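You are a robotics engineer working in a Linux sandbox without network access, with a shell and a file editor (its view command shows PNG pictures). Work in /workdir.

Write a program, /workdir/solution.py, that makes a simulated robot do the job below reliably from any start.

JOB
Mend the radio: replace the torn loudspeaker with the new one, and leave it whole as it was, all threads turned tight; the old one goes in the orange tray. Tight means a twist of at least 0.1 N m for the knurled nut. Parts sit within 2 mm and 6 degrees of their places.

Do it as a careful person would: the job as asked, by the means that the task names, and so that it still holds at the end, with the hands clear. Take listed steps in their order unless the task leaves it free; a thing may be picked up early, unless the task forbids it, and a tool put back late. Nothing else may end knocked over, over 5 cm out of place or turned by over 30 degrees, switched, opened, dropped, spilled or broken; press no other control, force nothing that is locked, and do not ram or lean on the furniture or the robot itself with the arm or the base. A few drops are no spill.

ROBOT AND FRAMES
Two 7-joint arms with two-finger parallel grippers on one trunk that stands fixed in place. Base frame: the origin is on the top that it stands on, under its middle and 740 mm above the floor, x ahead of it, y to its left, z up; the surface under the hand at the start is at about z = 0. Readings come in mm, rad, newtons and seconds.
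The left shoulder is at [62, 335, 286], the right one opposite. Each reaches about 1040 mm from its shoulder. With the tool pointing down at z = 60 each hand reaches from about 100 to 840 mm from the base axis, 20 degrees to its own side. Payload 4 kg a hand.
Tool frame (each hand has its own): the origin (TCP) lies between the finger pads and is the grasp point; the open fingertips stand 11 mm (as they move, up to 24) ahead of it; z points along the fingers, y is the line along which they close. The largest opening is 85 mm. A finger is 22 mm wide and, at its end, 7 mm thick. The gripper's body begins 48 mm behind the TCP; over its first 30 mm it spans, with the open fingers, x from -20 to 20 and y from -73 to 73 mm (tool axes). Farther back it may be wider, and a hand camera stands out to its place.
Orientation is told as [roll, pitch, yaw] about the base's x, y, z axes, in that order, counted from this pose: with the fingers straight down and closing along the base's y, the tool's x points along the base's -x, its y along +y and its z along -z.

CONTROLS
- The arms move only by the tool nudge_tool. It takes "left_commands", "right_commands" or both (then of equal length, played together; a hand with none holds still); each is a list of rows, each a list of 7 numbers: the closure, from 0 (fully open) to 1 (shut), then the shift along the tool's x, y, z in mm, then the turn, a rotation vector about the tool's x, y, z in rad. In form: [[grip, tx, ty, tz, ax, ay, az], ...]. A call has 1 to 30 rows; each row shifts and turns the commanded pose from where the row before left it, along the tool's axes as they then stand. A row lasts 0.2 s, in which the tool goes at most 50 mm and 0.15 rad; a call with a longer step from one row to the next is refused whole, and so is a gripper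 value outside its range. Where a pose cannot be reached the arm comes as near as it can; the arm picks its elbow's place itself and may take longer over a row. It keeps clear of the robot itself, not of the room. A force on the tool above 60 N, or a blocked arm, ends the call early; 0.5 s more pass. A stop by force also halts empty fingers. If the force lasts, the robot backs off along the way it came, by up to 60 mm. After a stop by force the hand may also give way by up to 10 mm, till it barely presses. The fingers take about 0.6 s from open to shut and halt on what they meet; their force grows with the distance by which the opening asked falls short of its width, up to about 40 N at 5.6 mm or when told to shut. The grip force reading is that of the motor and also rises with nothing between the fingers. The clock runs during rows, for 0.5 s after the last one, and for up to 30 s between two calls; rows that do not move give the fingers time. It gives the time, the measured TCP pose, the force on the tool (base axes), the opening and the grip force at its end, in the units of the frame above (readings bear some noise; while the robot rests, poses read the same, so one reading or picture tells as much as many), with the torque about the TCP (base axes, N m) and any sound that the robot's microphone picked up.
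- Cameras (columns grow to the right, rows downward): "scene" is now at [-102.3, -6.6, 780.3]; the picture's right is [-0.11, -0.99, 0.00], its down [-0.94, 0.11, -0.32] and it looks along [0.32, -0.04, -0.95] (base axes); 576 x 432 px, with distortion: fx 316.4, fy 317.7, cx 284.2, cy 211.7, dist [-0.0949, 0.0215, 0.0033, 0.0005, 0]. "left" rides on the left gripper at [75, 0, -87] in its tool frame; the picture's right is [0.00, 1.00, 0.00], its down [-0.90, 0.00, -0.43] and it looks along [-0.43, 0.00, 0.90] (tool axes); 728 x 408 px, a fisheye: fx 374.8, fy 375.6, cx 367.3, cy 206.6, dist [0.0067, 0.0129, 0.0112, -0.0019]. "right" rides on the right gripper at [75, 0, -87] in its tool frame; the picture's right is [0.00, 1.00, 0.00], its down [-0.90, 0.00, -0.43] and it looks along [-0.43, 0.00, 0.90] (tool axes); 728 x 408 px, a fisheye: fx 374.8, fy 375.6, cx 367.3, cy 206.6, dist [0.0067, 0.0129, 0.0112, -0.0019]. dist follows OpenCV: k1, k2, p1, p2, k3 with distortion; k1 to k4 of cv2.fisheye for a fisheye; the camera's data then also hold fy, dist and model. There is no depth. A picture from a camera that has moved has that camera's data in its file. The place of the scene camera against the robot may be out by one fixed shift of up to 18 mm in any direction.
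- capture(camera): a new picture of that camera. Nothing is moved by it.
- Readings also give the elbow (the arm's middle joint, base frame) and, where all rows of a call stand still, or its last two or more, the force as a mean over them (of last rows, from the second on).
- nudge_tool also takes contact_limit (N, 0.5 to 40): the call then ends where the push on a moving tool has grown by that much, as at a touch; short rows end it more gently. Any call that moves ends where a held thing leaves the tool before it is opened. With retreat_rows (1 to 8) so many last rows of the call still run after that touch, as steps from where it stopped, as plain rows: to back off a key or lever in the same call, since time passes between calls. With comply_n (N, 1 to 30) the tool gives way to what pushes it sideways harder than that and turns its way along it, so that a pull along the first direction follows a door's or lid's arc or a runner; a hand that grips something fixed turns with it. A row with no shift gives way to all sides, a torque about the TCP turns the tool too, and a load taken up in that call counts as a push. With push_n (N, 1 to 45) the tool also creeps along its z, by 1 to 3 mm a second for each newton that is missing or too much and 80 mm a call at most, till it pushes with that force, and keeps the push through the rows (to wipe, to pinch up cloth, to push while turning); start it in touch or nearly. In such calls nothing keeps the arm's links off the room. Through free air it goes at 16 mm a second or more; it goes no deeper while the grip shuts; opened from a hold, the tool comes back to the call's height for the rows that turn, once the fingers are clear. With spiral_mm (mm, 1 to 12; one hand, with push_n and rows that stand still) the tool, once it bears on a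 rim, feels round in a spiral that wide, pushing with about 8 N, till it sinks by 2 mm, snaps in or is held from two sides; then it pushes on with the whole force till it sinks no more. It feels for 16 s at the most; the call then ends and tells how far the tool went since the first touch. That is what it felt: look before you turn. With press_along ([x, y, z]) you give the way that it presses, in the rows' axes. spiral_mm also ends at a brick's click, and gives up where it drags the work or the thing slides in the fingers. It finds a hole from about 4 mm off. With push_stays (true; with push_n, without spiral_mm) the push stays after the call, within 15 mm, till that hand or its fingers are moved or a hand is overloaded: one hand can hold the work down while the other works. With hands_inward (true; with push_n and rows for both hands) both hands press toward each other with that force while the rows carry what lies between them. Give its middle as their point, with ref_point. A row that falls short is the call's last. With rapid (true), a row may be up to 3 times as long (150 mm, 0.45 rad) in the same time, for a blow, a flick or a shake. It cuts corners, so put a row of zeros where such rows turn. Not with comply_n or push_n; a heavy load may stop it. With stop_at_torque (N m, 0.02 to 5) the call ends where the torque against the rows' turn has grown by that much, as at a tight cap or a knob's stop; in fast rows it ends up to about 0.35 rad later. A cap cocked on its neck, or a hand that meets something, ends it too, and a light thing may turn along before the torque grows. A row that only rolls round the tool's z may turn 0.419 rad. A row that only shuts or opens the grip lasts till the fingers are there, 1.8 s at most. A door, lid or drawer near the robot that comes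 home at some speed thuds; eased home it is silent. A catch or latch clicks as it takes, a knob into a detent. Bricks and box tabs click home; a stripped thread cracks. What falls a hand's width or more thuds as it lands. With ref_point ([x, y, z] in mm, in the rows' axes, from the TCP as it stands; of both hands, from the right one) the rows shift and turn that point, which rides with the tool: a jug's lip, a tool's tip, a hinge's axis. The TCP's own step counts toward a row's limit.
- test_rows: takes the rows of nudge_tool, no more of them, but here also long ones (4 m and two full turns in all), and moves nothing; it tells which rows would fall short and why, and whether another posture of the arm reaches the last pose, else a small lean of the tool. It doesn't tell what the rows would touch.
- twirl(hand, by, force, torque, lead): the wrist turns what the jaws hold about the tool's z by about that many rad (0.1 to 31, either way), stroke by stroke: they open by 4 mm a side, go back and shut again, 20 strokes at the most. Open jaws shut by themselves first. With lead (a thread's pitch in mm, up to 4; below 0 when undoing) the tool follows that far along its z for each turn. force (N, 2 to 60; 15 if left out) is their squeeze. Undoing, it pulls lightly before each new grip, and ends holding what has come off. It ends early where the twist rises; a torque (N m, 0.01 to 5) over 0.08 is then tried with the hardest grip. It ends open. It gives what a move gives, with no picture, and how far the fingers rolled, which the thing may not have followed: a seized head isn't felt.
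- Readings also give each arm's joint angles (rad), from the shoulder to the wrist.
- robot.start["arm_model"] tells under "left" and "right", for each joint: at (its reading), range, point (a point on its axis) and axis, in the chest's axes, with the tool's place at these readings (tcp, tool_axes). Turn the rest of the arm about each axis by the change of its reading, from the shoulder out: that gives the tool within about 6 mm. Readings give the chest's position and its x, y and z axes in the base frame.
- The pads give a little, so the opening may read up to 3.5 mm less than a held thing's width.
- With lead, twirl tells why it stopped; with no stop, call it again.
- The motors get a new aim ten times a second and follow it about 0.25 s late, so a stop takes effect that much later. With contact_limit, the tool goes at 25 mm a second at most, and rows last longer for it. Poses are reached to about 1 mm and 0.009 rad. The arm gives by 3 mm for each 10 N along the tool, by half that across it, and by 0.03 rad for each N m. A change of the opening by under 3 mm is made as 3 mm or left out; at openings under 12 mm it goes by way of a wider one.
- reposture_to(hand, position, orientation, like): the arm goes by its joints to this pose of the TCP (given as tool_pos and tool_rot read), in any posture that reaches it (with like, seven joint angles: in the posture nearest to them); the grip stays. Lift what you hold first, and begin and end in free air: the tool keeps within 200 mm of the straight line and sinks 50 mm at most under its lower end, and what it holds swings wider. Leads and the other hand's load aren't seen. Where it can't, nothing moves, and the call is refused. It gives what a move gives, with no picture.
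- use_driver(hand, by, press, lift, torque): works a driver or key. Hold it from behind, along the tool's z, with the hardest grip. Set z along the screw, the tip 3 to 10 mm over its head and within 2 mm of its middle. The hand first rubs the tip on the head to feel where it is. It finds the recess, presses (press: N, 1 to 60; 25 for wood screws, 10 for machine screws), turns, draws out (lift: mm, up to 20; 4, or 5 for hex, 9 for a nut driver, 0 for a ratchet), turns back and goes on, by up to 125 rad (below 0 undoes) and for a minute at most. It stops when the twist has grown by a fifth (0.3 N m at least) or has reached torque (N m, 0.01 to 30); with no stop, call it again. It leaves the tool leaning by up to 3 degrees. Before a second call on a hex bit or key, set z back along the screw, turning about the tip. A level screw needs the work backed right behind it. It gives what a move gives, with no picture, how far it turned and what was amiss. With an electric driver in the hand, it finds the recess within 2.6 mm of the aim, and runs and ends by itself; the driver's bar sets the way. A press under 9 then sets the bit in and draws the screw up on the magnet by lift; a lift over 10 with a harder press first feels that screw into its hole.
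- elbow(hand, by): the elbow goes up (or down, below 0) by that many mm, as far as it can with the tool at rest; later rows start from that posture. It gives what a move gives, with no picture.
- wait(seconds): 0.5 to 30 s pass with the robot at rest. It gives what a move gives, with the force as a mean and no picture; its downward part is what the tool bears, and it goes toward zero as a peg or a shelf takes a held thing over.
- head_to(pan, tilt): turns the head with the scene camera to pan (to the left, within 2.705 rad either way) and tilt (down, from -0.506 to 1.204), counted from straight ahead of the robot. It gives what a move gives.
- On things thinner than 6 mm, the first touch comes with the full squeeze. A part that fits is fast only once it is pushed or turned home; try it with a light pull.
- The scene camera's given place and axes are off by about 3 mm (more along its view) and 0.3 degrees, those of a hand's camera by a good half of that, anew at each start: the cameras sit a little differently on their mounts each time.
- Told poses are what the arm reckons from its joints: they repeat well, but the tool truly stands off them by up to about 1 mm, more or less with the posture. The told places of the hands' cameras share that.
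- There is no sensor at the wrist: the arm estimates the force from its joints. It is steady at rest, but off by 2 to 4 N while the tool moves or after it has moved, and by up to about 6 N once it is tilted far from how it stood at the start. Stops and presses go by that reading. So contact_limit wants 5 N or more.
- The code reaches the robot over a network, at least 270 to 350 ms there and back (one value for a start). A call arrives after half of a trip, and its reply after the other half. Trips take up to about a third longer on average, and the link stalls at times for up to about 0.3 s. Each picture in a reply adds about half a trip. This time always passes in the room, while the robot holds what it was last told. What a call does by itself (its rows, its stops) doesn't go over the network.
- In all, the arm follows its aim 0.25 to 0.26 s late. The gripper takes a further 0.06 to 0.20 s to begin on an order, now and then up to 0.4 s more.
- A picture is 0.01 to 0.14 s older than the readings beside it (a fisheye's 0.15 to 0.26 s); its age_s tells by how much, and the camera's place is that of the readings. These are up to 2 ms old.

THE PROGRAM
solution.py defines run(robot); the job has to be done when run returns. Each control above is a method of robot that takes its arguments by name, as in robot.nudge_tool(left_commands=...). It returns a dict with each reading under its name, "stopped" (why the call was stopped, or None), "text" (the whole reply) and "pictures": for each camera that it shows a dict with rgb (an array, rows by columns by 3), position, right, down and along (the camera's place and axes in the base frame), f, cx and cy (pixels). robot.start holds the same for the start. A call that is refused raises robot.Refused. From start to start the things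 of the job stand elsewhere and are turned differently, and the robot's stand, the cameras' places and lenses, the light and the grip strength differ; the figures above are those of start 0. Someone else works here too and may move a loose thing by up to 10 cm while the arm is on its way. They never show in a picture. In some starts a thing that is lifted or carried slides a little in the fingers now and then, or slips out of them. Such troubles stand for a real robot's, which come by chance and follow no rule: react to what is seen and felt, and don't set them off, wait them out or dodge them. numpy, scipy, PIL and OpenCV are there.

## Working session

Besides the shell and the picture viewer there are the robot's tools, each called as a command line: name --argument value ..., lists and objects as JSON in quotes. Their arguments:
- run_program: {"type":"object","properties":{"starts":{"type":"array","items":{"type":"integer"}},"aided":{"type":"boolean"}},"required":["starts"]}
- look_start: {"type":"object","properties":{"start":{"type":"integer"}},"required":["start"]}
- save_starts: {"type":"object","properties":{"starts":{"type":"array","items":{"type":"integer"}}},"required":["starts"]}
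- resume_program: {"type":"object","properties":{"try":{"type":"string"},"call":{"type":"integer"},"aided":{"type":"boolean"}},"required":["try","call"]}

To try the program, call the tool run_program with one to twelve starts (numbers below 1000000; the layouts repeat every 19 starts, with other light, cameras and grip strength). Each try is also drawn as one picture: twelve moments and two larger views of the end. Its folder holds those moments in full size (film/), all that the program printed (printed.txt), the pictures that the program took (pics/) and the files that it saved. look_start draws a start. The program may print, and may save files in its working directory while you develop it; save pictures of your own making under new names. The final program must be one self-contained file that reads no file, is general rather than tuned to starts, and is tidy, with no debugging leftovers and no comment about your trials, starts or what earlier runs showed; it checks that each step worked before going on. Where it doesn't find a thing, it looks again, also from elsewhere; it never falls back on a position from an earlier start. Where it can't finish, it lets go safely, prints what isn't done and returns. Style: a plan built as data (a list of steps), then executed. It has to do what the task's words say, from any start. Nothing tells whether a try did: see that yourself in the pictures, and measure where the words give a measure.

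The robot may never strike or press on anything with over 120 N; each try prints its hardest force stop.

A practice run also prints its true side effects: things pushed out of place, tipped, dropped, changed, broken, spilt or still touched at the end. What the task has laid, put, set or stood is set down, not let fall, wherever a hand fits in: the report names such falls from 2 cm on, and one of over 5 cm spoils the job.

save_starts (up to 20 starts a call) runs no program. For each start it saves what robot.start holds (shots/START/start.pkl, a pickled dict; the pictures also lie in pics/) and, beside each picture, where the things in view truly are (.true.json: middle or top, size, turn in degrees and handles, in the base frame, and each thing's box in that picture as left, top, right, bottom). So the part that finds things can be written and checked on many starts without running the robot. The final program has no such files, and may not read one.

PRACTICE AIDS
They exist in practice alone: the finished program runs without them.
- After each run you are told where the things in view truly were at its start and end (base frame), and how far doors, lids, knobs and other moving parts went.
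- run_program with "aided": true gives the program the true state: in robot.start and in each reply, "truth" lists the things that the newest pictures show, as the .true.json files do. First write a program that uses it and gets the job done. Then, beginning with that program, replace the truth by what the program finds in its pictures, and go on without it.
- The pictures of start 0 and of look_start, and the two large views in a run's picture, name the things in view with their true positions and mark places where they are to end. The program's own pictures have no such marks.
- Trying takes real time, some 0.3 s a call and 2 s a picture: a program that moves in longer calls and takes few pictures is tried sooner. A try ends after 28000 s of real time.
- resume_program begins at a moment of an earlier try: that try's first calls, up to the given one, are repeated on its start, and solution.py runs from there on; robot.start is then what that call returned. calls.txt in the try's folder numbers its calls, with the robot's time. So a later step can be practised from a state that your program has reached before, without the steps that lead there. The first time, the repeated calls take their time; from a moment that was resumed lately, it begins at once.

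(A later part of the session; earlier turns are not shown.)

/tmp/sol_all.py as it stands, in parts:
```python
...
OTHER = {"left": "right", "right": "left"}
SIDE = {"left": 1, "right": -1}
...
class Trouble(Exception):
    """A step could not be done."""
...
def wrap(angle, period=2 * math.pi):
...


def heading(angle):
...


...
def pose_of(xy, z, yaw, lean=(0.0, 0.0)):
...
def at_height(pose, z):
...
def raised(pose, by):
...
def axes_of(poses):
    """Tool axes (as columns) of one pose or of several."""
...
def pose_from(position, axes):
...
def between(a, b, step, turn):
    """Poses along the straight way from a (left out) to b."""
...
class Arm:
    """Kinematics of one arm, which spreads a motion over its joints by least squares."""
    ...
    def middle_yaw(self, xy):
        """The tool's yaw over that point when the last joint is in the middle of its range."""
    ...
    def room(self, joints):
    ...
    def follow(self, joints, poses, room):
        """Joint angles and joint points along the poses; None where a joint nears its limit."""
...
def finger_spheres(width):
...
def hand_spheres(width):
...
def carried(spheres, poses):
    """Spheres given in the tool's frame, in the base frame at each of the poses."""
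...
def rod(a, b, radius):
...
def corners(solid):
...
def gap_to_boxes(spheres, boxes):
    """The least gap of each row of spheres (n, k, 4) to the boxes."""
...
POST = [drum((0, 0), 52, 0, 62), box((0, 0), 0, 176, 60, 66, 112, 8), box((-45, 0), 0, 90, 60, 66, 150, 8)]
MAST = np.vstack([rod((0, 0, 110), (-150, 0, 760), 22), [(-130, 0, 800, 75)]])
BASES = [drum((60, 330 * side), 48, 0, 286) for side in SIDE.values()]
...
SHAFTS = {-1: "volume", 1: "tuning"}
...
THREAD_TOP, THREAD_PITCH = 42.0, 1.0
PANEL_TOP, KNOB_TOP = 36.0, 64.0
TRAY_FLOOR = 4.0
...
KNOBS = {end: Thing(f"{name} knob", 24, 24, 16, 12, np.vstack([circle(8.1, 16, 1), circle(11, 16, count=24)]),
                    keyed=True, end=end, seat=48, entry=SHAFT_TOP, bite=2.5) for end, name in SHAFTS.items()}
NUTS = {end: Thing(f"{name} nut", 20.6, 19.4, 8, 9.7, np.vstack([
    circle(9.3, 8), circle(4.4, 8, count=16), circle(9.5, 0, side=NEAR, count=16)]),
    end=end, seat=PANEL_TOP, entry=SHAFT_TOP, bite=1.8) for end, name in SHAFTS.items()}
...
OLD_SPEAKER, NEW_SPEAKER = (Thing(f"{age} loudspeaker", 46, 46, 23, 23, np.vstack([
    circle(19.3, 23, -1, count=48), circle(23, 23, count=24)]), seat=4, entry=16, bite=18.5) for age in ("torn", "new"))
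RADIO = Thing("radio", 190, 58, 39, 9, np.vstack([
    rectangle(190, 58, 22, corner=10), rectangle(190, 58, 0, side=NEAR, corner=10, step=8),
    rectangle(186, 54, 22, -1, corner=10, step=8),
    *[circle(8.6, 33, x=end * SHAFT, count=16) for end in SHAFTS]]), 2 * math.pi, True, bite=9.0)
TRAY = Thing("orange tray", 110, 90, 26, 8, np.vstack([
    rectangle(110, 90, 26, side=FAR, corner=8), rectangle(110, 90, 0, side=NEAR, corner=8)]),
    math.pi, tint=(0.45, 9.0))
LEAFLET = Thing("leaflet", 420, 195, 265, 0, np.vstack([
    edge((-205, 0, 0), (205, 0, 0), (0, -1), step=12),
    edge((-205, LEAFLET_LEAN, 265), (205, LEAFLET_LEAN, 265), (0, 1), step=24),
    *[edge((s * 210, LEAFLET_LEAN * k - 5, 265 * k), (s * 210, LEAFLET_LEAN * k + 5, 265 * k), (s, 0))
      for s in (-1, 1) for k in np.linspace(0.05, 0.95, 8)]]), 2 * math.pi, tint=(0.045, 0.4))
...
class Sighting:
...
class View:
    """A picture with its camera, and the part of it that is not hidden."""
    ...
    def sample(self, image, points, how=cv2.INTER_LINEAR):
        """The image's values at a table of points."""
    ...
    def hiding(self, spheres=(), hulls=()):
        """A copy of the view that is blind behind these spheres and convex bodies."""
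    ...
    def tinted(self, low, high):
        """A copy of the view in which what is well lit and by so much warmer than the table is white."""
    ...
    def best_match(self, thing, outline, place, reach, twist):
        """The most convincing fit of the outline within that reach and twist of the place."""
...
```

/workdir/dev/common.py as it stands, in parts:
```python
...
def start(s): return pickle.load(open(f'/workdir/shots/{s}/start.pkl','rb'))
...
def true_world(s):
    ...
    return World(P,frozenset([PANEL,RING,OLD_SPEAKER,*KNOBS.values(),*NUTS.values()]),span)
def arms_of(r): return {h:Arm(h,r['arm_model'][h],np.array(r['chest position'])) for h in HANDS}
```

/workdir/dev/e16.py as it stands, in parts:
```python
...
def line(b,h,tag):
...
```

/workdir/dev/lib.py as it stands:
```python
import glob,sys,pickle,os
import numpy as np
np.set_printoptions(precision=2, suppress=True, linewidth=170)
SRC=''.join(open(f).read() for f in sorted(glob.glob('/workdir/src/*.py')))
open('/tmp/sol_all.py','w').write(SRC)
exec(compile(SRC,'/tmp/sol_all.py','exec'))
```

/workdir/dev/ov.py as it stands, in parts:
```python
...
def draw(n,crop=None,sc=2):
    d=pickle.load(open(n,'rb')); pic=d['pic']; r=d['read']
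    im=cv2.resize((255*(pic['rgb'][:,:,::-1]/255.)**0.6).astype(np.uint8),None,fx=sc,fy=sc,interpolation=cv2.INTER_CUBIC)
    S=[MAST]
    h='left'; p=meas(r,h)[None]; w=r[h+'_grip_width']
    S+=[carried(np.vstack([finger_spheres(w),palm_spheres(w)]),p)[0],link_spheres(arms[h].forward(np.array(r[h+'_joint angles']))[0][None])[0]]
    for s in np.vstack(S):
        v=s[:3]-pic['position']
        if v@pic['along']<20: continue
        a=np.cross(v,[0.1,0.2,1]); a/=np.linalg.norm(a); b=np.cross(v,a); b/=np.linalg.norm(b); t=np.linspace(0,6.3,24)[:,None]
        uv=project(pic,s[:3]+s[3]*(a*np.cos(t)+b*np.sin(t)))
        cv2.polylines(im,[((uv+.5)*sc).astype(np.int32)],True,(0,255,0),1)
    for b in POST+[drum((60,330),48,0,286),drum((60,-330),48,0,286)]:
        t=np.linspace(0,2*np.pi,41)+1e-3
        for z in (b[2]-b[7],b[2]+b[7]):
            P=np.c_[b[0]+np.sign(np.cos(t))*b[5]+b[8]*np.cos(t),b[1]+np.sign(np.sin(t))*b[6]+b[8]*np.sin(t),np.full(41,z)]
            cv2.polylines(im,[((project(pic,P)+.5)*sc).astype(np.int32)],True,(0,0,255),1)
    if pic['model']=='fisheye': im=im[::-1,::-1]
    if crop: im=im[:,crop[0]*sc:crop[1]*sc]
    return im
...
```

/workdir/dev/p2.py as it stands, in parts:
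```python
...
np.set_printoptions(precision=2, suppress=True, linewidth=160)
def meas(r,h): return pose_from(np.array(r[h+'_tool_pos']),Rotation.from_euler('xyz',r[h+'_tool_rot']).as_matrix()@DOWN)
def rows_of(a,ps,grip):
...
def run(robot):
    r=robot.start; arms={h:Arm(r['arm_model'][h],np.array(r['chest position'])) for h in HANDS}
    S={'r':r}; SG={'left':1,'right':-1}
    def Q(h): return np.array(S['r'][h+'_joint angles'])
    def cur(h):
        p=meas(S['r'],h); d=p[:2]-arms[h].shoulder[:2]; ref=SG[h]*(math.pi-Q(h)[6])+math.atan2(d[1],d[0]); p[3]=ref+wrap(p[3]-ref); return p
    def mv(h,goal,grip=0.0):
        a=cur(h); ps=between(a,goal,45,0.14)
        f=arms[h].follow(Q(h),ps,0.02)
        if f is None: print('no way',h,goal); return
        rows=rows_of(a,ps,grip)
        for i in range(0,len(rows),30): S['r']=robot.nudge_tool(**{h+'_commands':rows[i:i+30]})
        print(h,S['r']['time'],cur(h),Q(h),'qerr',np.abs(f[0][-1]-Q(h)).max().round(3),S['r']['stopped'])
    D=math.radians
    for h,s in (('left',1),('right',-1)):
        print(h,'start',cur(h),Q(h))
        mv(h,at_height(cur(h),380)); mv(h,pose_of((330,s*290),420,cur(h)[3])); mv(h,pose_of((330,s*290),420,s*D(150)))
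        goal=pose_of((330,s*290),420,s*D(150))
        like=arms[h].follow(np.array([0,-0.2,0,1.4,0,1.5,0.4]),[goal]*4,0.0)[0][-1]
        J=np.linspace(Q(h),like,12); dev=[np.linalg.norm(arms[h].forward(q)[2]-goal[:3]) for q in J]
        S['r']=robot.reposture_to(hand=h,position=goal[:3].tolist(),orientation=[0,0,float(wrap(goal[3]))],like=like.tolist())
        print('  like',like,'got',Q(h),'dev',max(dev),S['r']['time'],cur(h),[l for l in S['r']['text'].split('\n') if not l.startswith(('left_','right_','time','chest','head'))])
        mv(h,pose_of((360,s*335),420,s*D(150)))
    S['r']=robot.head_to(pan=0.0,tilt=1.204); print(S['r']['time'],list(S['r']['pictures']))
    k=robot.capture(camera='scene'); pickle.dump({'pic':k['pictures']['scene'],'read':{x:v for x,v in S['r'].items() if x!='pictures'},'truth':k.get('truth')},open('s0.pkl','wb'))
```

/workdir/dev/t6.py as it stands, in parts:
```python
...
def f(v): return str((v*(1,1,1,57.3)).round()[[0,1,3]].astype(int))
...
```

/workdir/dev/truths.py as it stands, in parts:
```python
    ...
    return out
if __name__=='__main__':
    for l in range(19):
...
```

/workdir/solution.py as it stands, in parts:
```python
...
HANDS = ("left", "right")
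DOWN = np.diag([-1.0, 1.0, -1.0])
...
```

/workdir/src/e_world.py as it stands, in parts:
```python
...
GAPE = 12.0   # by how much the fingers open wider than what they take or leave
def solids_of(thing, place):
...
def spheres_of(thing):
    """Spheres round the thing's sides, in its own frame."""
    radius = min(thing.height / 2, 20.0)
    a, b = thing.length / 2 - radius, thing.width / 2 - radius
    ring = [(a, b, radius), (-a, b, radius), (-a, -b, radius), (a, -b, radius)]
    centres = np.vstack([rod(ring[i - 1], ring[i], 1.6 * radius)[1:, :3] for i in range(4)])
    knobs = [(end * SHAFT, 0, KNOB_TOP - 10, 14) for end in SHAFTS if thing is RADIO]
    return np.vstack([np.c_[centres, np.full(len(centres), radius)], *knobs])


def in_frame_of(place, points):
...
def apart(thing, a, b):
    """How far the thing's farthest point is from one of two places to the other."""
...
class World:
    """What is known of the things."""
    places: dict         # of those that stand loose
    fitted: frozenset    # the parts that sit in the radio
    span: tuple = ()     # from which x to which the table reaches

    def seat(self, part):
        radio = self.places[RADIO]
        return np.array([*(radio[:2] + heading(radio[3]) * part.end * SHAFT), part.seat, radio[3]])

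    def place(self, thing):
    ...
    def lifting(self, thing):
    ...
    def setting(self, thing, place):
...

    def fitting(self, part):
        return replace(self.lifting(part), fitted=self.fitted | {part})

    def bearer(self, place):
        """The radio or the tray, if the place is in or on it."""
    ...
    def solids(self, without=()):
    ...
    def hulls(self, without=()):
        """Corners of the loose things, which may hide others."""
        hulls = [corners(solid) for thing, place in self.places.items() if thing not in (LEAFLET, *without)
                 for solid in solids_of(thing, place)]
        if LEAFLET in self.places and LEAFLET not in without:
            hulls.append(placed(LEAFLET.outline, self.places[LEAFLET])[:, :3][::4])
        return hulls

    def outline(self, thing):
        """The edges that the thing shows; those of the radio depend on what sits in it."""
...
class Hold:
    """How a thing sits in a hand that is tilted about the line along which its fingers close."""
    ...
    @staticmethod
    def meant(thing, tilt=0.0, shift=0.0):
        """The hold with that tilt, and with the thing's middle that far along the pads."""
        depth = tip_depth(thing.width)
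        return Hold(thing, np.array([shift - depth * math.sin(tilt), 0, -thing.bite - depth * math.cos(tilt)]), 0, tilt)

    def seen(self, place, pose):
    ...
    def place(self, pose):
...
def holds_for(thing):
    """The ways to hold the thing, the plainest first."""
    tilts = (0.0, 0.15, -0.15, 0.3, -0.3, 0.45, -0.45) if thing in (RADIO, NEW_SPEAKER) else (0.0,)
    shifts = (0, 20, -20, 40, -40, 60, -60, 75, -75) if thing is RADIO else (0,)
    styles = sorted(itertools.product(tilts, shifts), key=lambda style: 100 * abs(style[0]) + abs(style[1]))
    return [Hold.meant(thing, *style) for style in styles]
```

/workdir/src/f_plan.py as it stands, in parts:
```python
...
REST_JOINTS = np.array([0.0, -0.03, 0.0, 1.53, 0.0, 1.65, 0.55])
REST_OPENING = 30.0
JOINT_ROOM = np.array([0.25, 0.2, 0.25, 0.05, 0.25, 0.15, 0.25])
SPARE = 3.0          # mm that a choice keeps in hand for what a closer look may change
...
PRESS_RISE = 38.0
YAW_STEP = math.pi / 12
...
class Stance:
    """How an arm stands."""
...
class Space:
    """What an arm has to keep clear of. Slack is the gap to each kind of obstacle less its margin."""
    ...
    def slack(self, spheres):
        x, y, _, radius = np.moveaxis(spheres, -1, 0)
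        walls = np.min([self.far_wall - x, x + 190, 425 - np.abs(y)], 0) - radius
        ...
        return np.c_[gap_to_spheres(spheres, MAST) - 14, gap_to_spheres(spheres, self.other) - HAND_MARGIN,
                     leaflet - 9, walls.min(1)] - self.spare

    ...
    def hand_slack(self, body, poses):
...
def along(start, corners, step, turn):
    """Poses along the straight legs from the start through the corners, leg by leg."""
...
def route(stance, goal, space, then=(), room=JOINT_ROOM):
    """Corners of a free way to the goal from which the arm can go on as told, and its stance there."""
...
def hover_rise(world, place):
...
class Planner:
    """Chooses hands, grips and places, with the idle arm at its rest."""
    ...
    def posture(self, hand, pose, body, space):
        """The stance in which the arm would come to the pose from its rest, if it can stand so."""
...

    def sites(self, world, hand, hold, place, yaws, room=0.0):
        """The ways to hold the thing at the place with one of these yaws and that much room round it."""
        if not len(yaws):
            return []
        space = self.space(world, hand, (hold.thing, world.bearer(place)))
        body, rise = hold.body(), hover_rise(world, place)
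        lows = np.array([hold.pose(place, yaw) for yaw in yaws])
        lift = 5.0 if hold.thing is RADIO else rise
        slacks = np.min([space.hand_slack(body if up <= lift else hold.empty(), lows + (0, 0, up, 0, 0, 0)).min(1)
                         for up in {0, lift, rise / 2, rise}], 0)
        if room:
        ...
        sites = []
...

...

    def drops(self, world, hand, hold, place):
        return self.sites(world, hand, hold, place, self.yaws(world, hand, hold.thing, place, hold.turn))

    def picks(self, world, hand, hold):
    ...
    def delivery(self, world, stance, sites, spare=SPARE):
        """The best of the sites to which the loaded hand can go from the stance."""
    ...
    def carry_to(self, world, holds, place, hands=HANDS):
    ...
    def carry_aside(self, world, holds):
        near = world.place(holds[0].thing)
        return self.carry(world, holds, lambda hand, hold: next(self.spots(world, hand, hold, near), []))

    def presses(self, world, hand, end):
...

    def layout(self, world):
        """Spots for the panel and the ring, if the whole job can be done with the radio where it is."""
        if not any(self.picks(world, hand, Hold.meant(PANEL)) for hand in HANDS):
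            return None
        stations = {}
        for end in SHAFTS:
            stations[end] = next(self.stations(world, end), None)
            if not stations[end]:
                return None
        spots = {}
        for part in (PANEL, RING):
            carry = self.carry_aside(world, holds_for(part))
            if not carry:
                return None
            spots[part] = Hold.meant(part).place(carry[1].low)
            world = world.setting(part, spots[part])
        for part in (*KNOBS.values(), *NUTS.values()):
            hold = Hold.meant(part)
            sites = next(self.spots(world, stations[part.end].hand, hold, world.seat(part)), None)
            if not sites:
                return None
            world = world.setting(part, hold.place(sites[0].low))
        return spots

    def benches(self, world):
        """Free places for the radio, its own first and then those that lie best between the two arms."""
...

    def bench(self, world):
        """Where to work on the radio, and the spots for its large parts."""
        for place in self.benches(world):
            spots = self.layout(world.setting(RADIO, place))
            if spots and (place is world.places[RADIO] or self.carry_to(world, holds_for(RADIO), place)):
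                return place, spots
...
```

View /tmp/m.png

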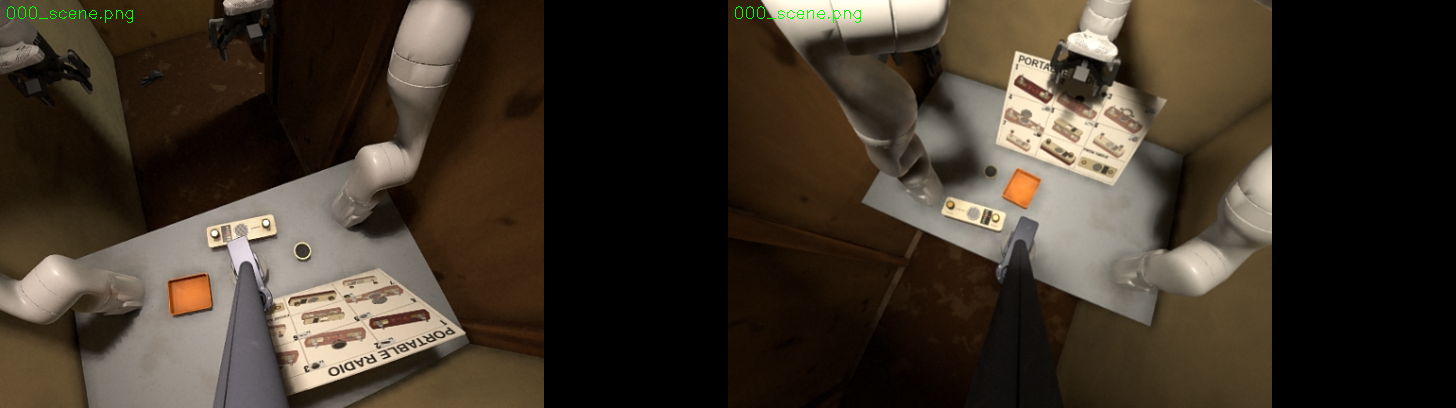

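```bash
cd /workdir; sed -i 's/knobs = \[(end \* SHAFT, 0, KNOB_TOP - 10, 14) for/knobs = [(end * SHAFT, 0, KNOB_TOP - 6, 6) for/' src/e_world.py; sed -i 's/lift = 5.0 if hold.thing is RADIO/lift = 4.0 if hold.thing is RADIO/' src/f_plan.py; cd dev; (timeout 200 python3 t6.py 1 2  > /tmp/a.txt &  timeout 200 python3 t6.py 11 7 > /tmp/b.txt; wait); cat /tmp/a.txt /tmp/b.txt
cat > v1.py <<'EOF'
from common import *
def meas(r,h): return pose_from(np.array(r[h+'_tool_pos']),Rotation.from_euler('xyz',r[h+'_tool_rot']).as_matrix()@DOWN)
def spheres(r):
    arms=arms_of(r)
    return np.vstack([MAST[:-1]]+[Stance(arms[h],meas(r,h),np.array(r[h+'_joint angles']),hand_spheres(85.)).spheres() for h in HANDS])
for s in range(int(sys.argv[1]),int(sys.argv[2])):
    r=start(s); W=true_world(s); line=f'{s%19:2d} '
    for cal in (0,1):
        shift=np.zeros(3)
        v=View(r['pictures']['scene'],shift).hiding(spheres(r),[corners(b) for b in POST+BASES])
        lf=max([v.best_match(LEAFLET,LEAFLET.outline,np.array([x,0,0,a]),220,0.52) for x,a in ((330,-math.pi/2),(-150,math.pi/2))],key=lambda f:f.score*f.seen)
        if cal:
            up=v.fit(LEAFLET.outline,lf.place,True,True); shift=np.array([0,0,-up.place[2]])
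            v=View(r['pictures']['scene'],shift).hiding(spheres(r),[corners(b) for b in POST+BASES])
            lf=v.fit(LEAFLET.outline,up.place*(1,1,0,1))
        w=World({LEAFLET:lf.place},W.fitted); sc=[lf.score]
        for t in (TRAY,RADIO,NEW_SPEAKER):
            a=v.hiding(hulls=w.hulls()).best_match(t,w.outline(t),np.array([130.,0,0,0]),340,math.pi); w=w.setting(t,a.place); sc.append(a.score)
        d=W.places[RADIO][:2]-w.places[RADIO][:2]
        e={t:w.places[t][:2]+d-W.places[t][:2] for t in w.places}
        line+=f' | z{shift[2]:4.0f} d{d.round()} leaf{e[LEAFLET].round()} {math.degrees(wrap(w.places[LEAFLET][3]-W.places[LEAFLET][3])):4.1f} tray{e[TRAY].round()} spk{e[NEW_SPEAKER].round()}'+(f' {np.round(sc,2)}' if cal else '')
    print(line.replace('. ',' ').replace('.]',']').replace('  ',' '),flush=True)
EOF
(python3 v1.py 0 10 > /tmp/a.txt & python3 v1.py 10 19 > /tmp/b.txt; wait); cat /tmp/a.txt /tmp/b.txt
```

```text
 1 [103  25 -85] -> [190   0 -90] [ 70 120 -60] [175 165 -90] grip r -0.3 46 | l [-30.  60.] 0.34 | r [-60.  30.] 0.34 t2
 2 [ 140   35 -118] -> [182   0 -90] [ 100  135 -105] [ 190 -210   90] grip r 0.0 0 | l [-30.  60.] 0.34 | r [-60.  30.] 0.34 t2
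11 [ 149   77 -125] -> [214   0 -79] [ 250 -210  105] [ 100   90 -150] grip r 0.0 0 | l [-34.  56.] 0.34 | r [-229. -139.] 0.34 t2
 7 [107 -19  81] -> [174   0  90] [  93 -135   90] [123 150 -90] grip l -0.3 46 | r [-60.  30.] 0.34 | l [-30.  60.] 0.34 t2
 0 | z  0 d[2 4] leaf[3 6] 0.5 tray[-2 -2] spk[-0 3] | z  3 d[1 4] leaf[3 7] 0.5 tray[-2 -2] spk[-0 4] [0.62 0.91 0.72 0.73]
 1 | z  0 d[-7 -2] leaf[4 7] -0.2 tray[ 1 -3] spk[0 4] | z  2 d[-8 -1] leaf[5 7] -0.2 tray[ 1 -3] spk[-0 5] [0.6 0.91 0.69 0.72]
 2 | z  0 d[-7 -1] leaf[ 4 -4] -0.6 tray[-3 -1] spk[-0 6] | z  2 d[-7 -1] leaf[ 5 -4] -0.6 tray[-3 -1] spk[-1 6] [0.7 0.87 0.7 0.76]
 3 | z  0 d[ 1 -2] leaf[ 4 -4] 0.7 tray[-0 -1] spk[1 3] | z  7 d[-1 -2] leaf[ 6 -6] 0.7 tray[-0 -2] spk[2 5] [0.66 0.87 0.71 0.75]
 4 | z  0 d[-2 -3] leaf[ 3 -0] 0.4 tray[-1 1] spk[2 1] | z 13 d[-7 -4] leaf[5 2] 0.4 tray[-1 -3] spk[2 4] [0.61 0.89 0.69 0.77]
 5 | z  0 d[-2 2] leaf[5 4] 0.6 tray[ 2 -0] spk[-0 -0] | z  9 d[-6 1] leaf[6 5] 0.6 tray[ 2 -3] spk[-2 0] [0.64 0.85 0.75 0.72]
 6 | z  0 d[ 8 -3] leaf[ 3 -1] 0.5 tray[-0 -0] spk[ 0 -1] | z -8 d[11 -2] leaf[2 0] 0.6 tray[-0 3] spk[ 2 -1] [0.78 0.69 0.74 0.61]
 7 | z  0 d[-5 2] leaf[-6 -3] -0.1 tray[-5 3] spk[-4 -5] | z -6 d[-4 2] leaf[-4 0] -0.1 tray[-4 2] spk[-3 -3] [0.24 0.85 0.75 0.75]
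 8 | z  0 d[-6 -3] leaf[3 5] -0.6 tray[-1 0] spk[-0 3] | z  9 d[-10 -2] leaf[4 7] -0.6 tray[-2 -1] spk[-1 6] [0.75 0.9 0.74 0.77]
 9 | z  0 d[-4 -5] leaf[-2 -9] -0.2 tray[-4 -0] spk[-3 -0] | z -2 d[-2 -5] leaf[-1 -9] -0.2 tray[-5 -0] spk[-3 -0] [0.39 0.72 0.77 0.71]
10 | z  0 d[-3 -2] leaf[ 5 -6] 0.5 tray[ 0 -1] spk[1 4] | z  2 d[-4 -2] leaf[ 5 -6] 0.5 tray[ 0 -2] spk[1 5] [0.67 0.83 0.71 0.75]
11 | z  0 d[-4 2] leaf[ 4 -2] -0.4 tray[-1 0] spk[2 3] | z -12 d[1 3] leaf[2 1] -0.4 tray[-1 4] spk[ 1 -1] [0.77 0.59 0.72 0.75]
12 | z  0 d[-4 -4] leaf[ 6 -10] -0.0 tray[-1 -4] spk[-1 2] | z -1 d[-4 -3] leaf[ 6 -9] -0.1 tray[-0 -3] spk[-1 2] [0.6 0.93 0.68 0.74]
13 | z  0 d[-5 -2] leaf[3 0] 0.6 tray[-1 0] spk[-0 1] | z 10 d[-9 -2] leaf[4 3] 0.6 tray[-2 -2] spk[-1 3] [0.61 0.83 0.66 0.76]
14 | z  0 d[-4 1] leaf[ 4 -6] 0.5 tray[-1 -1] spk[-1 0] | z  7 d[-6 0] leaf[ 5 -9] 0.6 tray[-1 -3] spk[-2 1] [0.63 0.95 0.73 0.71]
15 | z  0 d[-11 -6] leaf[9 4] 0.1 tray[ 2 -2] spk[4 1] | z  0 d[-11 -6] leaf[9 4] 0.1 tray[ 2 -2] spk[4 1] [0.59 0.93 0.74 0.75]
16 | z  0 d[-0 -4] leaf[ -2 -10] -0.4 tray[-4 -2] spk[-1 -1] | z -15 d[ 5 -4] leaf[ 4 -6] -0.4 tray[-1 -7] spk[2 0] [0.43 0.44 0.78 0.81]
17 | z  0 d[-8 -1] leaf[ 4 -5] 0.2 tray[-2 -1] spk[-2 2] | z  7 d[-11 -1] leaf[ 5 -7] 0.3 tray[-2 -3] spk[-3 3] [0.61 0.85 0.71 0.73]
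18 | z  0 d[-6 -2] leaf[-6 -2] 0.4 tray[-4 -0] spk[-3 -4] | z  2 d[-7 -2] leaf[-7 -1] 0.4 tray[-4 0] spk[-3 -5] [0.28 0.84 0.76 0.74]
```

```bash
cd /workdir; python3 - <<'EOF'
s=open('src/f_plan.py').read()
s=s.replace("leaflet - 9, walls","leaflet - 12, walls")
s=s.replace('''        if not len(yaws):
            return []
        space = self.space(world, hand, (hold.thing, world.bearer(place)))
''','''        bearer = world.bearer(place)
        if not len(yaws) or (hold.tilt and bearer is RADIO):
            return []
        space = self.space(world, hand, (hold.thing, bearer))
''')
s=s.replace('''        near = world.place(holds[0].thing)
        return self.carry(world, holds, lambda hand, hold: next(self.spots(world, hand, hold, near), []))
''','''        thing = holds[0].thing
        near = world.places[thing] if thing in world.places else world.seat(thing)
        return self.carry(world, holds, lambda hand, hold: next(self.spots(world, hand, hold, near), []))

    def relay(self, world, holds, place):
        """A carry to a spot on the table from which another grip takes the thing on to the place."""
        def spots(hand, hold):
            return next((sites for sites in itertools.islice(self.spots(world, hand, hold, place), 10)
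                         if self.carry_to(world.setting(hold.thing, hold.place(sites[0].low)), holds, place)), [])
        return self.carry(world, holds, spots)

    def lookouts(self, world, hand, xy, z, spare=SPARE):
        """Poses over that point that the open hand can take, by rising yaw."""
        space, body = self.space(world, hand, spare=spare), hand_spheres(LOOK_OPENING)
        poses = [pose_of(xy, z, yaw) for yaw in self.arms[hand].yaws(xy, 0.0, 2 * YAW_STEP)]
        slacks = space.hand_slack(body, poses).min(1)
        return [pose for pose, slack in zip(poses, slacks) if slack >= 0 and self.posture(hand, pose, body, space)]

    def viewpoints(self, world, xy):
        """Hands and poses for looking at that point from a safe height, each unlike those before it."""
        options = []
        for hand, dx, dy in itertools.product(HANDS, (-60, 0, 60), (-60, 0, 60)):
            for pose in self.lookouts(world, hand, xy + (dx, dy), 165.0, 15.0):
                aim, eye = pose[:2] + 35 * heading(pose[3]), [*(pose[:2] - 75 * heading(pose[3])), pose[2] + 87]
                blocked = gap_to_boxes(rod(eye, (*xy, 20), 25)[None], POST + BASES)[0] < 0
                turn = abs(pose[3] - self.rests[hand].pose[3])
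                options.append((math.dist(aim, xy) + 100 * blocked + 5 * turn, hand, pose))
        chosen = []
        for _, hand, pose in sorted(options, key=lambda option: option[0]):
            if all(abs(wrap(pose[3] - other[3])) > 1.2 or math.dist(pose[:2], other[:2]) > 100 for _, other in chosen):
                chosen.append((hand, pose))
        return chosen[:5]
''')
s=s.replace("REST_OPENING = 30.0\n","REST_OPENING, LOOK_OPENING = 30.0, 70.0\n")
i=s.index("    def layout(self"); j=s.index("    def benches(self")
s=s[:i]+'''    def layout(self, world):
        """The world with spots booked for the large parts, if all can be done with the radio where it is."""
        if not any(self.drops(world, hand, Hold.meant(PANEL, turn=turn), world.seat(PANEL))
                   for hand in HANDS for turn in (0, math.pi)):
            return None
        stations = {}
        for end in SHAFTS:
            stations[end] = next(self.stations(world, end), None)
            if not stations[end]:
                return None
        for part in (part for part in (PANEL, RING) if part in world.fitted):
            carry = self.carry_aside(world, holds_for(part))
            if not carry:
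                return None
            world = world.booking(part, carry[1].hold.place(carry[1].low))
        crowded = world
        for part in (part for part in (*KNOBS.values(), *NUTS.values()) if part in world.fitted):
            sites = next(self.spots(crowded, stations[part.end].hand, Hold.meant(part), world.seat(part)), None)
            if not sites:
                return None
            crowded = crowded.booking(part, sites[0].hold.place(sites[0].low))
        return world

'''+s[j:]
i=s.index("    def bench(self")
s=s[:i]+'''    def bench(self, world):
        """Where to work on the radio."""
        return next((place for place in self.benches(world) if self.layout(world.setting(RADIO, place))
                     and (place is world.places[RADIO] or self.carry_to(world, holds_for(RADIO), place))), None)
'''
open('src/f_plan.py','w').write(s)

s=open('src/e_world.py').read()
s=s.replace("places: dict         # of those that stand loose","places: dict         # of those that stand loose, and spots booked for those that are fitted")
s=s.replace('''    def fitting(self, part):''','''    def booking(self, part, place):
        return replace(self, places={**self.places, part: place})

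    def unbooked(self):
        return replace(self, places={thing: place for thing, place in self.places.items() if thing not in self.fitted})

    def fitting(self, part):''')
s=s.replace("def meant(thing, tilt=0.0, shift=0.0):","def meant(thing, tilt=0.0, shift=0.0, turn=0.0):")
s=s.replace('''        return Hold(thing, np.array([shift - depth * math.sin(tilt), 0, -thing.bite - depth * math.cos(tilt)]), 0, tilt)
''','''        offset = np.array([shift - depth * math.sin(tilt), 0, -thing.bite - depth * math.cos(tilt)])
        return Hold(thing, offset, turn, tilt)
''')
s=s.replace("if thing in (RADIO, NEW_SPEAKER) else","if thing in (RADIO, OLD_SPEAKER, NEW_SPEAKER) else")
s=s.replace('''        hulls = [corners(solid) for thing, place in self.places.items() if thing not in (LEAFLET, *without)
                 for solid in solids_of(thing, place)]
''','''        hulls = [corners(solid) for thing, place in self.unbooked().places.items()
                 if thing not in (LEAFLET, *without) for solid in solids_of(thing, place)]
''')
open('src/e_world.py','w').write(s)
EOF
cat > src/g_rig.py <<'EOF'


# ---------------------------------------------------------------- the robot

class Slipped(Trouble):
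    """A thing has left the hand that held it."""

    def __init__(self, thing, place):
        super().__init__(f"the {thing.name} slipped out of the fingers")
        self.thing, self.place = thing, place


def closure(opening):
    return float(np.clip(1 - opening / 85.0, 0, 1))


class Rig:
    """The robot with its latest readings, what its hands hold, and how its cameras are off their places."""

    def __init__(self, robot):
        self.robot, self.reading = robot, robot.start
        chest = np.array(robot.start["chest position"], float)
        self.arms = {hand: Arm(hand, robot.start["arm_model"][hand], chest) for hand in HANDS}
        self.openings = {hand: self.width(hand) for hand in HANDS}
        self.holds = dict.fromkeys(HANDS)
        self.shifts = {camera: np.zeros(3) for camera in (*HANDS, "scene")}

    def width(self, hand):
        return self.reading[f"{hand}_grip_width"]

    def lift_force(self, hand):
        return self.reading[f"{hand}_wrist_force"][2]

    def joints(self, hand):
        return np.array(self.reading[f"{hand}_joint angles"], float)

    def heard(self, sound):
        return any(line.startswith("heard") and sound in line for line in self.reading["text"].splitlines())

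    def pose(self, hand):
        axes = Rotation.from_euler("xyz", self.reading[f"{hand}_tool_rot"]).as_matrix() @ DOWN
        pose = pose_from(self.reading[f"{hand}_tool_pos"], axes)
        about = self.arms[hand].middle_yaw(pose) - SIDE[hand] * self.joints(hand)[6]
        pose[3] = about + wrap(pose[3] - about)
        return pose

    def stance(self, hand):
        hold = self.holds[hand]
        body = (np.vstack([hand_spheres(self.width(hand)), hold.spheres()]) if hold
                else hand_spheres(self.openings[hand]))
        return Stance(self.arms[hand], self.pose(hand), self.joints(hand), body)

    def send(self, hand, rows, **options):
        """Play the rows; tells whether they were stopped."""
        for i in range(0, len(rows), 30):
            self.reading = self.robot.nudge_tool(**{f"{hand}_commands": rows[i:i + 30]}, **options)
            hold = self.holds[hand]
            if hold and self.width(hand) < hold.thing.width - 5:
                self.holds[hand] = None
                raise Slipped(hold.thing, hold.place(self.pose(hand)))
            if self.reading["stopped"]:
                return True
        return False

    def play(self, hand, poses, **options):
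        poses = np.vstack([self.pose(hand), poses])
        axes, grip = axes_of(poses), closure(self.openings[hand])
        shifts = np.einsum("nji,nj->ni", axes[:-1], np.diff(poses[:, :3], axis=0))
        turns = Rotation.from_matrix(axes[:-1].transpose(0, 2, 1) @ axes[1:]).as_rotvec()
        return self.send(hand, [[grip, *row] for row in np.c_[shifts, turns].tolist()], **options)

    def move(self, hand, corners, leeway=4.0):
        """Go along straight legs through free air, halting at each corner."""
        legs = along(self.pose(hand), corners, 25 if self.holds[hand] else 40, 0.14)
        stopped = self.play(hand, np.vstack([part for leg in legs for part in (leg, leg[-1:])][:-1]))
        miss = self.pose(hand) - corners[-1]
        if stopped or np.linalg.norm(miss[:3]) > leeway or np.linalg.norm(miss[3:]) > 0.06:
            raise Trouble(f"the {hand} hand did not get where it was sent")

    def rise(self, hand, z):
        self.move(hand, [at_height(self.pose(hand), z)], leeway=15.0)

    def descend(self, hand, goal, slow=9.0, limit=6.0):
        """Line up over the goal and go down to it, the last stretch slowly; tells whether it touched."""
        for _ in range(3):
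            start = self.pose(hand)
            above, near = at_height(goal, start[2]), at_height(goal, min(goal[2] + slow, start[2]))
            fast = along(start, [above, near], 4.5, 0.05)
            if not self.play(hand, np.vstack([*fast, between(near, goal, 2.0, 0.05)]), contact_limit=limit):
                return False
            if not goal[2] + 4.5 < self.pose(hand)[2] < start[2] - 0.7:
                break
        return True

    def draw_up(self, hand, z, slow):
        """Go straight up, the first stretch slowly; tells whether nothing held the hand back."""
        start, force = self.pose(hand), self.lift_force(hand)
        near = at_height(start, min(start[2] + slow, z))
        poses = np.vstack([between(start, near, 2.5, 0.05), between(near, at_height(start, z), 5.0, 0.05)])
        return not self.play(hand, poses, contact_limit=16.0) and self.lift_force(hand) > force - 9

    def push(self, hand, force, rows=4):
        self.send(hand, [[closure(self.openings[hand]), 0, 0, 0, 0, 0, 0]] * rows, push_n=force)

    def jaws(self, hand, opening):
        self.openings[hand] = opening
        self.send(hand, [[closure(opening), 0, 0, 0, 0, 0, 0]])

    def let_go(self, hand):
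        self.holds[hand] = None
        self.jaws(hand, self.width(hand) + GAPE)

    def reposture(self, hand, stance):
        self.reading = self.robot.reposture_to(hand=hand, position=stance.pose[:3].tolist(), like=stance.joints.tolist(),
                                               orientation=[0.0, 0.0, float(wrap(stance.pose[3]))])

    def turn_head(self, pan):
        self.reading = self.robot.head_to(pan=pan, tilt=1.204)

    def view(self, camera):
        """A new picture, blind where the robot is in it."""
        shift = self.shifts[camera] if camera == "scene" else axes_of(self.pose(camera)) @ self.shifts[camera]
        view = View(self.robot.capture(camera=camera)["pictures"][camera], shift)
        arms = [replace(self.stance(hand), body=hand_spheres(self.width(hand))).spheres() for hand in HANDS]
        held = [corners(solids_of(hold.thing, hold.place(self.pose(hand)))[0])
                for hand, hold in self.holds.items() if hold and hand != camera]
        return view.hiding(np.vstack([*arms, MAST[:-1]]), [corners(solid) for solid in POST + BASES] + held)
EOF
cat > src/h_job.py <<'EOF'


# ---------------------------------------------------------------- moving and looking

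SURE = 0.36          # the least score of a sighting that is believed
TABLE_MIDDLE = np.array([130.0, 0.0, 0.0, 0.0])


class Missing(Trouble):
    """A thing is not where it was thought to be."""

    def __init__(self, thing):
        super().__init__(f"the {thing.name} is not to be seen where it was")
        self.thing = thing


class Worker:
    """Moves the hands among the things, and keeps track of where these are."""

    def __init__(self, robot):
        self.rig = Rig(robot)
        self.planner = Planner(self.rig.arms)
        self.world = World({}, frozenset([PANEL, RING, OLD_SPEAKER, *KNOBS.values(), *NUTS.values()]))

    def travel(self, hand, goal, opening=None, then=()):
        if opening is not None:
            self.rig.openings[hand] = opening
        space = Space(self.world, self.rig.stance(OTHER[hand]))
        way = route(self.rig.stance(hand), goal, space, then, 0.6 * JOINT_ROOM)
        if not way:
            raise Trouble(f"the {hand} hand finds no free way")
        self.rig.move(hand, way[0])

    def retire(self, hand):
        """Bring the hand to its rest, and the arm into its plain posture."""
        rest = self.planner.rests[hand]
        if math.dist(self.rig.pose(hand)[:3], rest.pose[:3]) > 10:
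            try:
                self.travel(hand, rest.pose, REST_OPENING)
            except Trouble:
                self.travel(hand, np.r_[rest.pose[:3], self.rig.pose(hand)[3:]])
        if np.abs(self.rig.joints(hand) - rest.joints).max() > 0.2:
            self.rig.reposture(hand, rest)

    def alone(self, hand, goal, opening=None, then=()):
        """Go to the goal with the other hand out of the way."""
        self.retire(OTHER[hand])
        try:
            self.travel(hand, goal, opening, then)
        except Trouble:
            if self.rig.holds[hand]:
                raise
            self.retire(hand)
            self.travel(hand, goal, opening, then)

    def sight(self, view, thing, place, reach, twist=0.1):
        """Where the picture shows the thing near that place, if it does."""
        hulls = self.world.hulls((thing, self.world.bearer(place)))
        hulls += [corners(solids_of(hold.thing, hold.place(self.rig.pose(hand)))[0])
                  for hand, hold in self.rig.holds.items() if hold]
        sighting = view.hiding(hulls=hulls).best_match(thing, self.world.outline(thing), place, reach, twist)
        return sighting.place if sighting.score > SURE and sighting.seen > 0.2 else None

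    def see(self, view, thing):
        """Correct the thing's place from the picture; tells by how much."""
        thing = RADIO if thing in self.world.fitted else thing
        before = self.world.place(thing)
        for reach, twist in ((9.0, 0.1), (30.0, 0.3), (120.0, math.pi)):
            place = self.sight(view, thing, before, reach, twist)
            if place is not None:
                self.world = self.world.setting(thing, place)
                return apart(thing, before, place)
        raise Missing(thing)

    def search(self, thing):
        """Look for the thing round its last known place, from one side after another."""
        for hand, pose in self.planner.viewpoints(self.world, self.world.place(thing)[:2]):
            try:
                self.alone(hand, pose, LOOK_OPENING)
                return self.see(self.rig.view(hand), thing)
            except Trouble:
                continue
        raise Missing(thing)

    def table_span(self, view, leaflet):
        """From which x to which the table reaches: from its open edge to the leaflet."""
        grid = np.stack(np.meshgrid(np.arange(-200, 600, 5.0), np.arange(-250, 250, 5.0), [0.0], indexing="ij"), -1)[:, :, 0]
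        clear = view.sample(view.clear, grid, cv2.INTER_NEAREST) > 0
        table = clear & (view.sample(view.tinted(-0.12, 0.06).rgb, grid)[..., 0] > 150)
        xs = grid[table.sum(1) > np.maximum(0.3 * clear.sum(1), 8), 0, 0]
        if not len(xs):
            raise Trouble("the table is not to be seen")
        return (xs.min() + 6, leaflet[0] + 40) if leaflet[0] > 0 else (leaflet[0] - 40, xs.max() - 6)

    def survey(self, things):
        """Find these things with the scene camera, turning the head for those that don't show."""
        for hand in HANDS:
            self.retire(hand)
        wanted = list(things)
        for pan in (0.0, 0.5, -0.5):
            self.rig.turn_head(pan)
            view = self.rig.view("scene")
            if LEAFLET not in self.world.places:
                leaflet = max((view.best_match(LEAFLET, LEAFLET.outline, np.array([x, 0, 0, yaw]), 220, 0.52)
                               for x, yaw in ((330, -math.pi / 2), (-150, math.pi / 2))),
                              key=lambda sighting: sighting.score * sighting.seen)
                if leaflet.score < 0.2:
                    continue
                self.world = replace(self.world.setting(LEAFLET, leaflet.place), span=self.table_span(view, leaflet.place))
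            for thing in list(wanted):
                others = view.hiding(hulls=self.world.hulls(wanted))
                sighting = others.best_match(thing, self.world.outline(thing), TABLE_MIDDLE, 340, math.pi)
                if sighting.score > (0.35 if thing.tint else 0.5) and sighting.seen > 0.4:
                    self.world = self.world.setting(thing, sighting.place)
                    wanted.remove(thing)
            if not wanted:
                return
        raise Trouble(f"the {wanted[0].name} is nowhere to be seen")

    # ------------------------------------------------------------ handling

    def grasp(self, hand, hold, yaw, place):
        """Go down round the thing at that place and shut the fingers on it."""
        rig, thing = self.rig, hold.thing
        low = hold.pose(place, yaw)
        flush = place[2] + thing.bite < 0
        touched = rig.descend(hand, raised(low, -3) if flush else low, 9.0 if flush else 4.0)
        if touched and rig.pose(hand)[2] > low[2] + (4.5 if flush else 2.0):
            raise Trouble(f"the fingers met something on their way round the {thing.name}")
        if flush:
            rig.openings[hand] = 0.0
            rig.push(hand, 4.0)
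        rig.jaws(hand, 0.0)
        if abs(rig.width(hand) - thing.width) > 1.5:
            raise Trouble(f"the fingers missed the {thing.name}")
        offset = in_frame_of(rig.pose(hand), place) * (1, 0, 1)
        return replace(hold, offset=offset, turn=hold.turn if thing.period else rig.pose(hand)[3] - place[3])

    def lift(self, hand, hold, z):
        """Raise the gripped thing, which has to come freely."""
        slow = hold.thing.entry - hold.place(self.rig.pose(hand))[2] if hold.thing in self.world.fitted else 0.0
        before, low = self.world, self.rig.pose(hand)
        self.rig.holds[hand], self.world = hold, self.world.lifting(hold.thing)
        if not self.rig.draw_up(hand, z, max(slow, 4.0)):
            self.rig.holds[hand], self.world = None, before
            self.rig.move(hand, [low])
            raise Trouble(f"the {hold.thing.name} does not come free")

    def fetch(self, thing, plan):
        """Take the thing as plan() says, which is asked again if the thing has moved; gives the site for leaving it."""
        for _ in range(4):
            carry = plan()
            if not carry:
                raise Trouble(f"no hand can carry the {thing.name} from where it is")
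            pick, drop = carry
            self.alone(pick.hand, pick.high, thing.width + GAPE, [pick.low])
            if self.see(self.rig.view(pick.hand), thing) < 7:
                place, yaw = self.world.place(thing), pick.low[3]
                yaw += wrap(place[3] + pick.hold.turn - yaw) if thing.period else 0
                self.lift(pick.hand, self.grasp(pick.hand, pick.hold, yaw, place), pick.lifted[2])
                return drop
        raise Trouble(f"the {thing.name} does not stay in one place")

    def fetch_for(self, thing, target, hands=HANDS):
        """Take the thing so that it can go to target(), by way of the table if need be; gives the hand."""
        holds = holds_for(thing)
        if not self.planner.carry_to(self.world, holds, target(), hands):
            drop = self.fetch(thing, lambda: self.planner.relay(self.world, holds, target()))
            self.stow(drop.hand, drop.low)
        return self.fetch(thing, lambda: self.planner.carry_to(self.world, holds, target(), hands)).hand

    def bring(self, hand, sites):
        """Carry the held thing to the best of these sites."""
        site = self.planner.delivery(self.world, self.rig.stance(hand), sites, spare=0.0)
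        if site:
            self.travel(hand, site.lifted, then=[site.low])
        return site

    def bring_over(self, hand, place):
        hold = self.rig.holds[hand]
        site = self.bring(hand, self.planner.drops(self.world, hand, hold, place, spare=0.0))
        if not site:
            raise Trouble(f"the {hand} hand cannot bring the {hold.thing.name} to its place")
        return site

    def set_down(self, hand, place):
        """Lower the held thing till it stands, let go and rise."""
        rig, hold = self.rig, self.rig.holds[hand]
        low = hold.pose(place, rig.pose(hand)[3])
        if not rig.descend(hand, raised(low, -5)) or rig.pose(hand)[2] > low[2] + 10:
            raise Trouble(f"the {hold.thing.name} finds no footing")
        stood = hold.place(rig.pose(hand))
        stood[2] = place[2]
        rig.let_go(hand)
        self.world = self.world.setting(hold.thing, stood)
        rig.rise(hand, low[2] + hover_rise(self.world, place))

    def stow(self, hand, near):
        """Set the held thing aside on the table."""
        hold = self.rig.holds[hand]
        for sites in itertools.islice(self.planner.spots(self.world, hand, hold, near), 8):
            site = self.bring(hand, sites)
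            if site:
                return self.set_down(hand, hold.place(site.low))
        raise Trouble(f"there is no room for the {hold.thing.name}")

    def back_out(self, hand):
        """Lift the hand straight out from among the things."""
        rig = self.rig
        if not rig.holds[hand] and rig.openings[hand] == 0 and rig.width(hand) > 4:
            rig.let_go(hand)
        stance = rig.stance(hand)
        poses = np.array([raised(stance.pose, up) for up in np.arange(0, 200, 5.0)])
        spheres = carried(stance.body, poses)
        lowest = (spheres[..., 2] - spheres[..., 3]).min(1)
        free = (gap_to_boxes(spheres, self.world.solids()) > 6) & (lowest > 30)
        if not free[0] and not (rig.holds[hand] and rig.holds[hand].thing is RADIO):
            rig.rise(hand, poses[free.argmax() if free.any() else -1, 2])


# ---------------------------------------------------------------- the steps of the job

NUT_OPENING = 28.0
NUT_TURNS = (THREAD_TOP - PANEL_TOP) / THREAD_PITCH
LOOSE_THINGS = (TRAY, RADIO, NEW_SPEAKER)


def roll(grip, angle):
    """Rows that turn the tool about its own axis; a positive angle tightens."""
    count = math.ceil(abs(angle) / 0.41)
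    return [[grip, 0, 0, 0, 0, 0, angle / count]] * count


class Mender(Worker):
    """Each step may be begun again after a mishap, and goes on from what is already done."""

    def __init__(self, robot):
        super().__init__(robot)
        self.home = None
        self.turns = dict.fromkeys(NUTS.values(), 0.0)   # by how many turns each nut has been undone

    def clear_arms(self):
        for hand in HANDS:
            if self.rig.pose(hand)[2] < 370:
                self.rig.rise(hand, 380.0)
        for hand in sorted(HANDS, key=lambda hand: -SIDE[hand] * self.rig.pose(hand)[1]):
            self.retire(hand)

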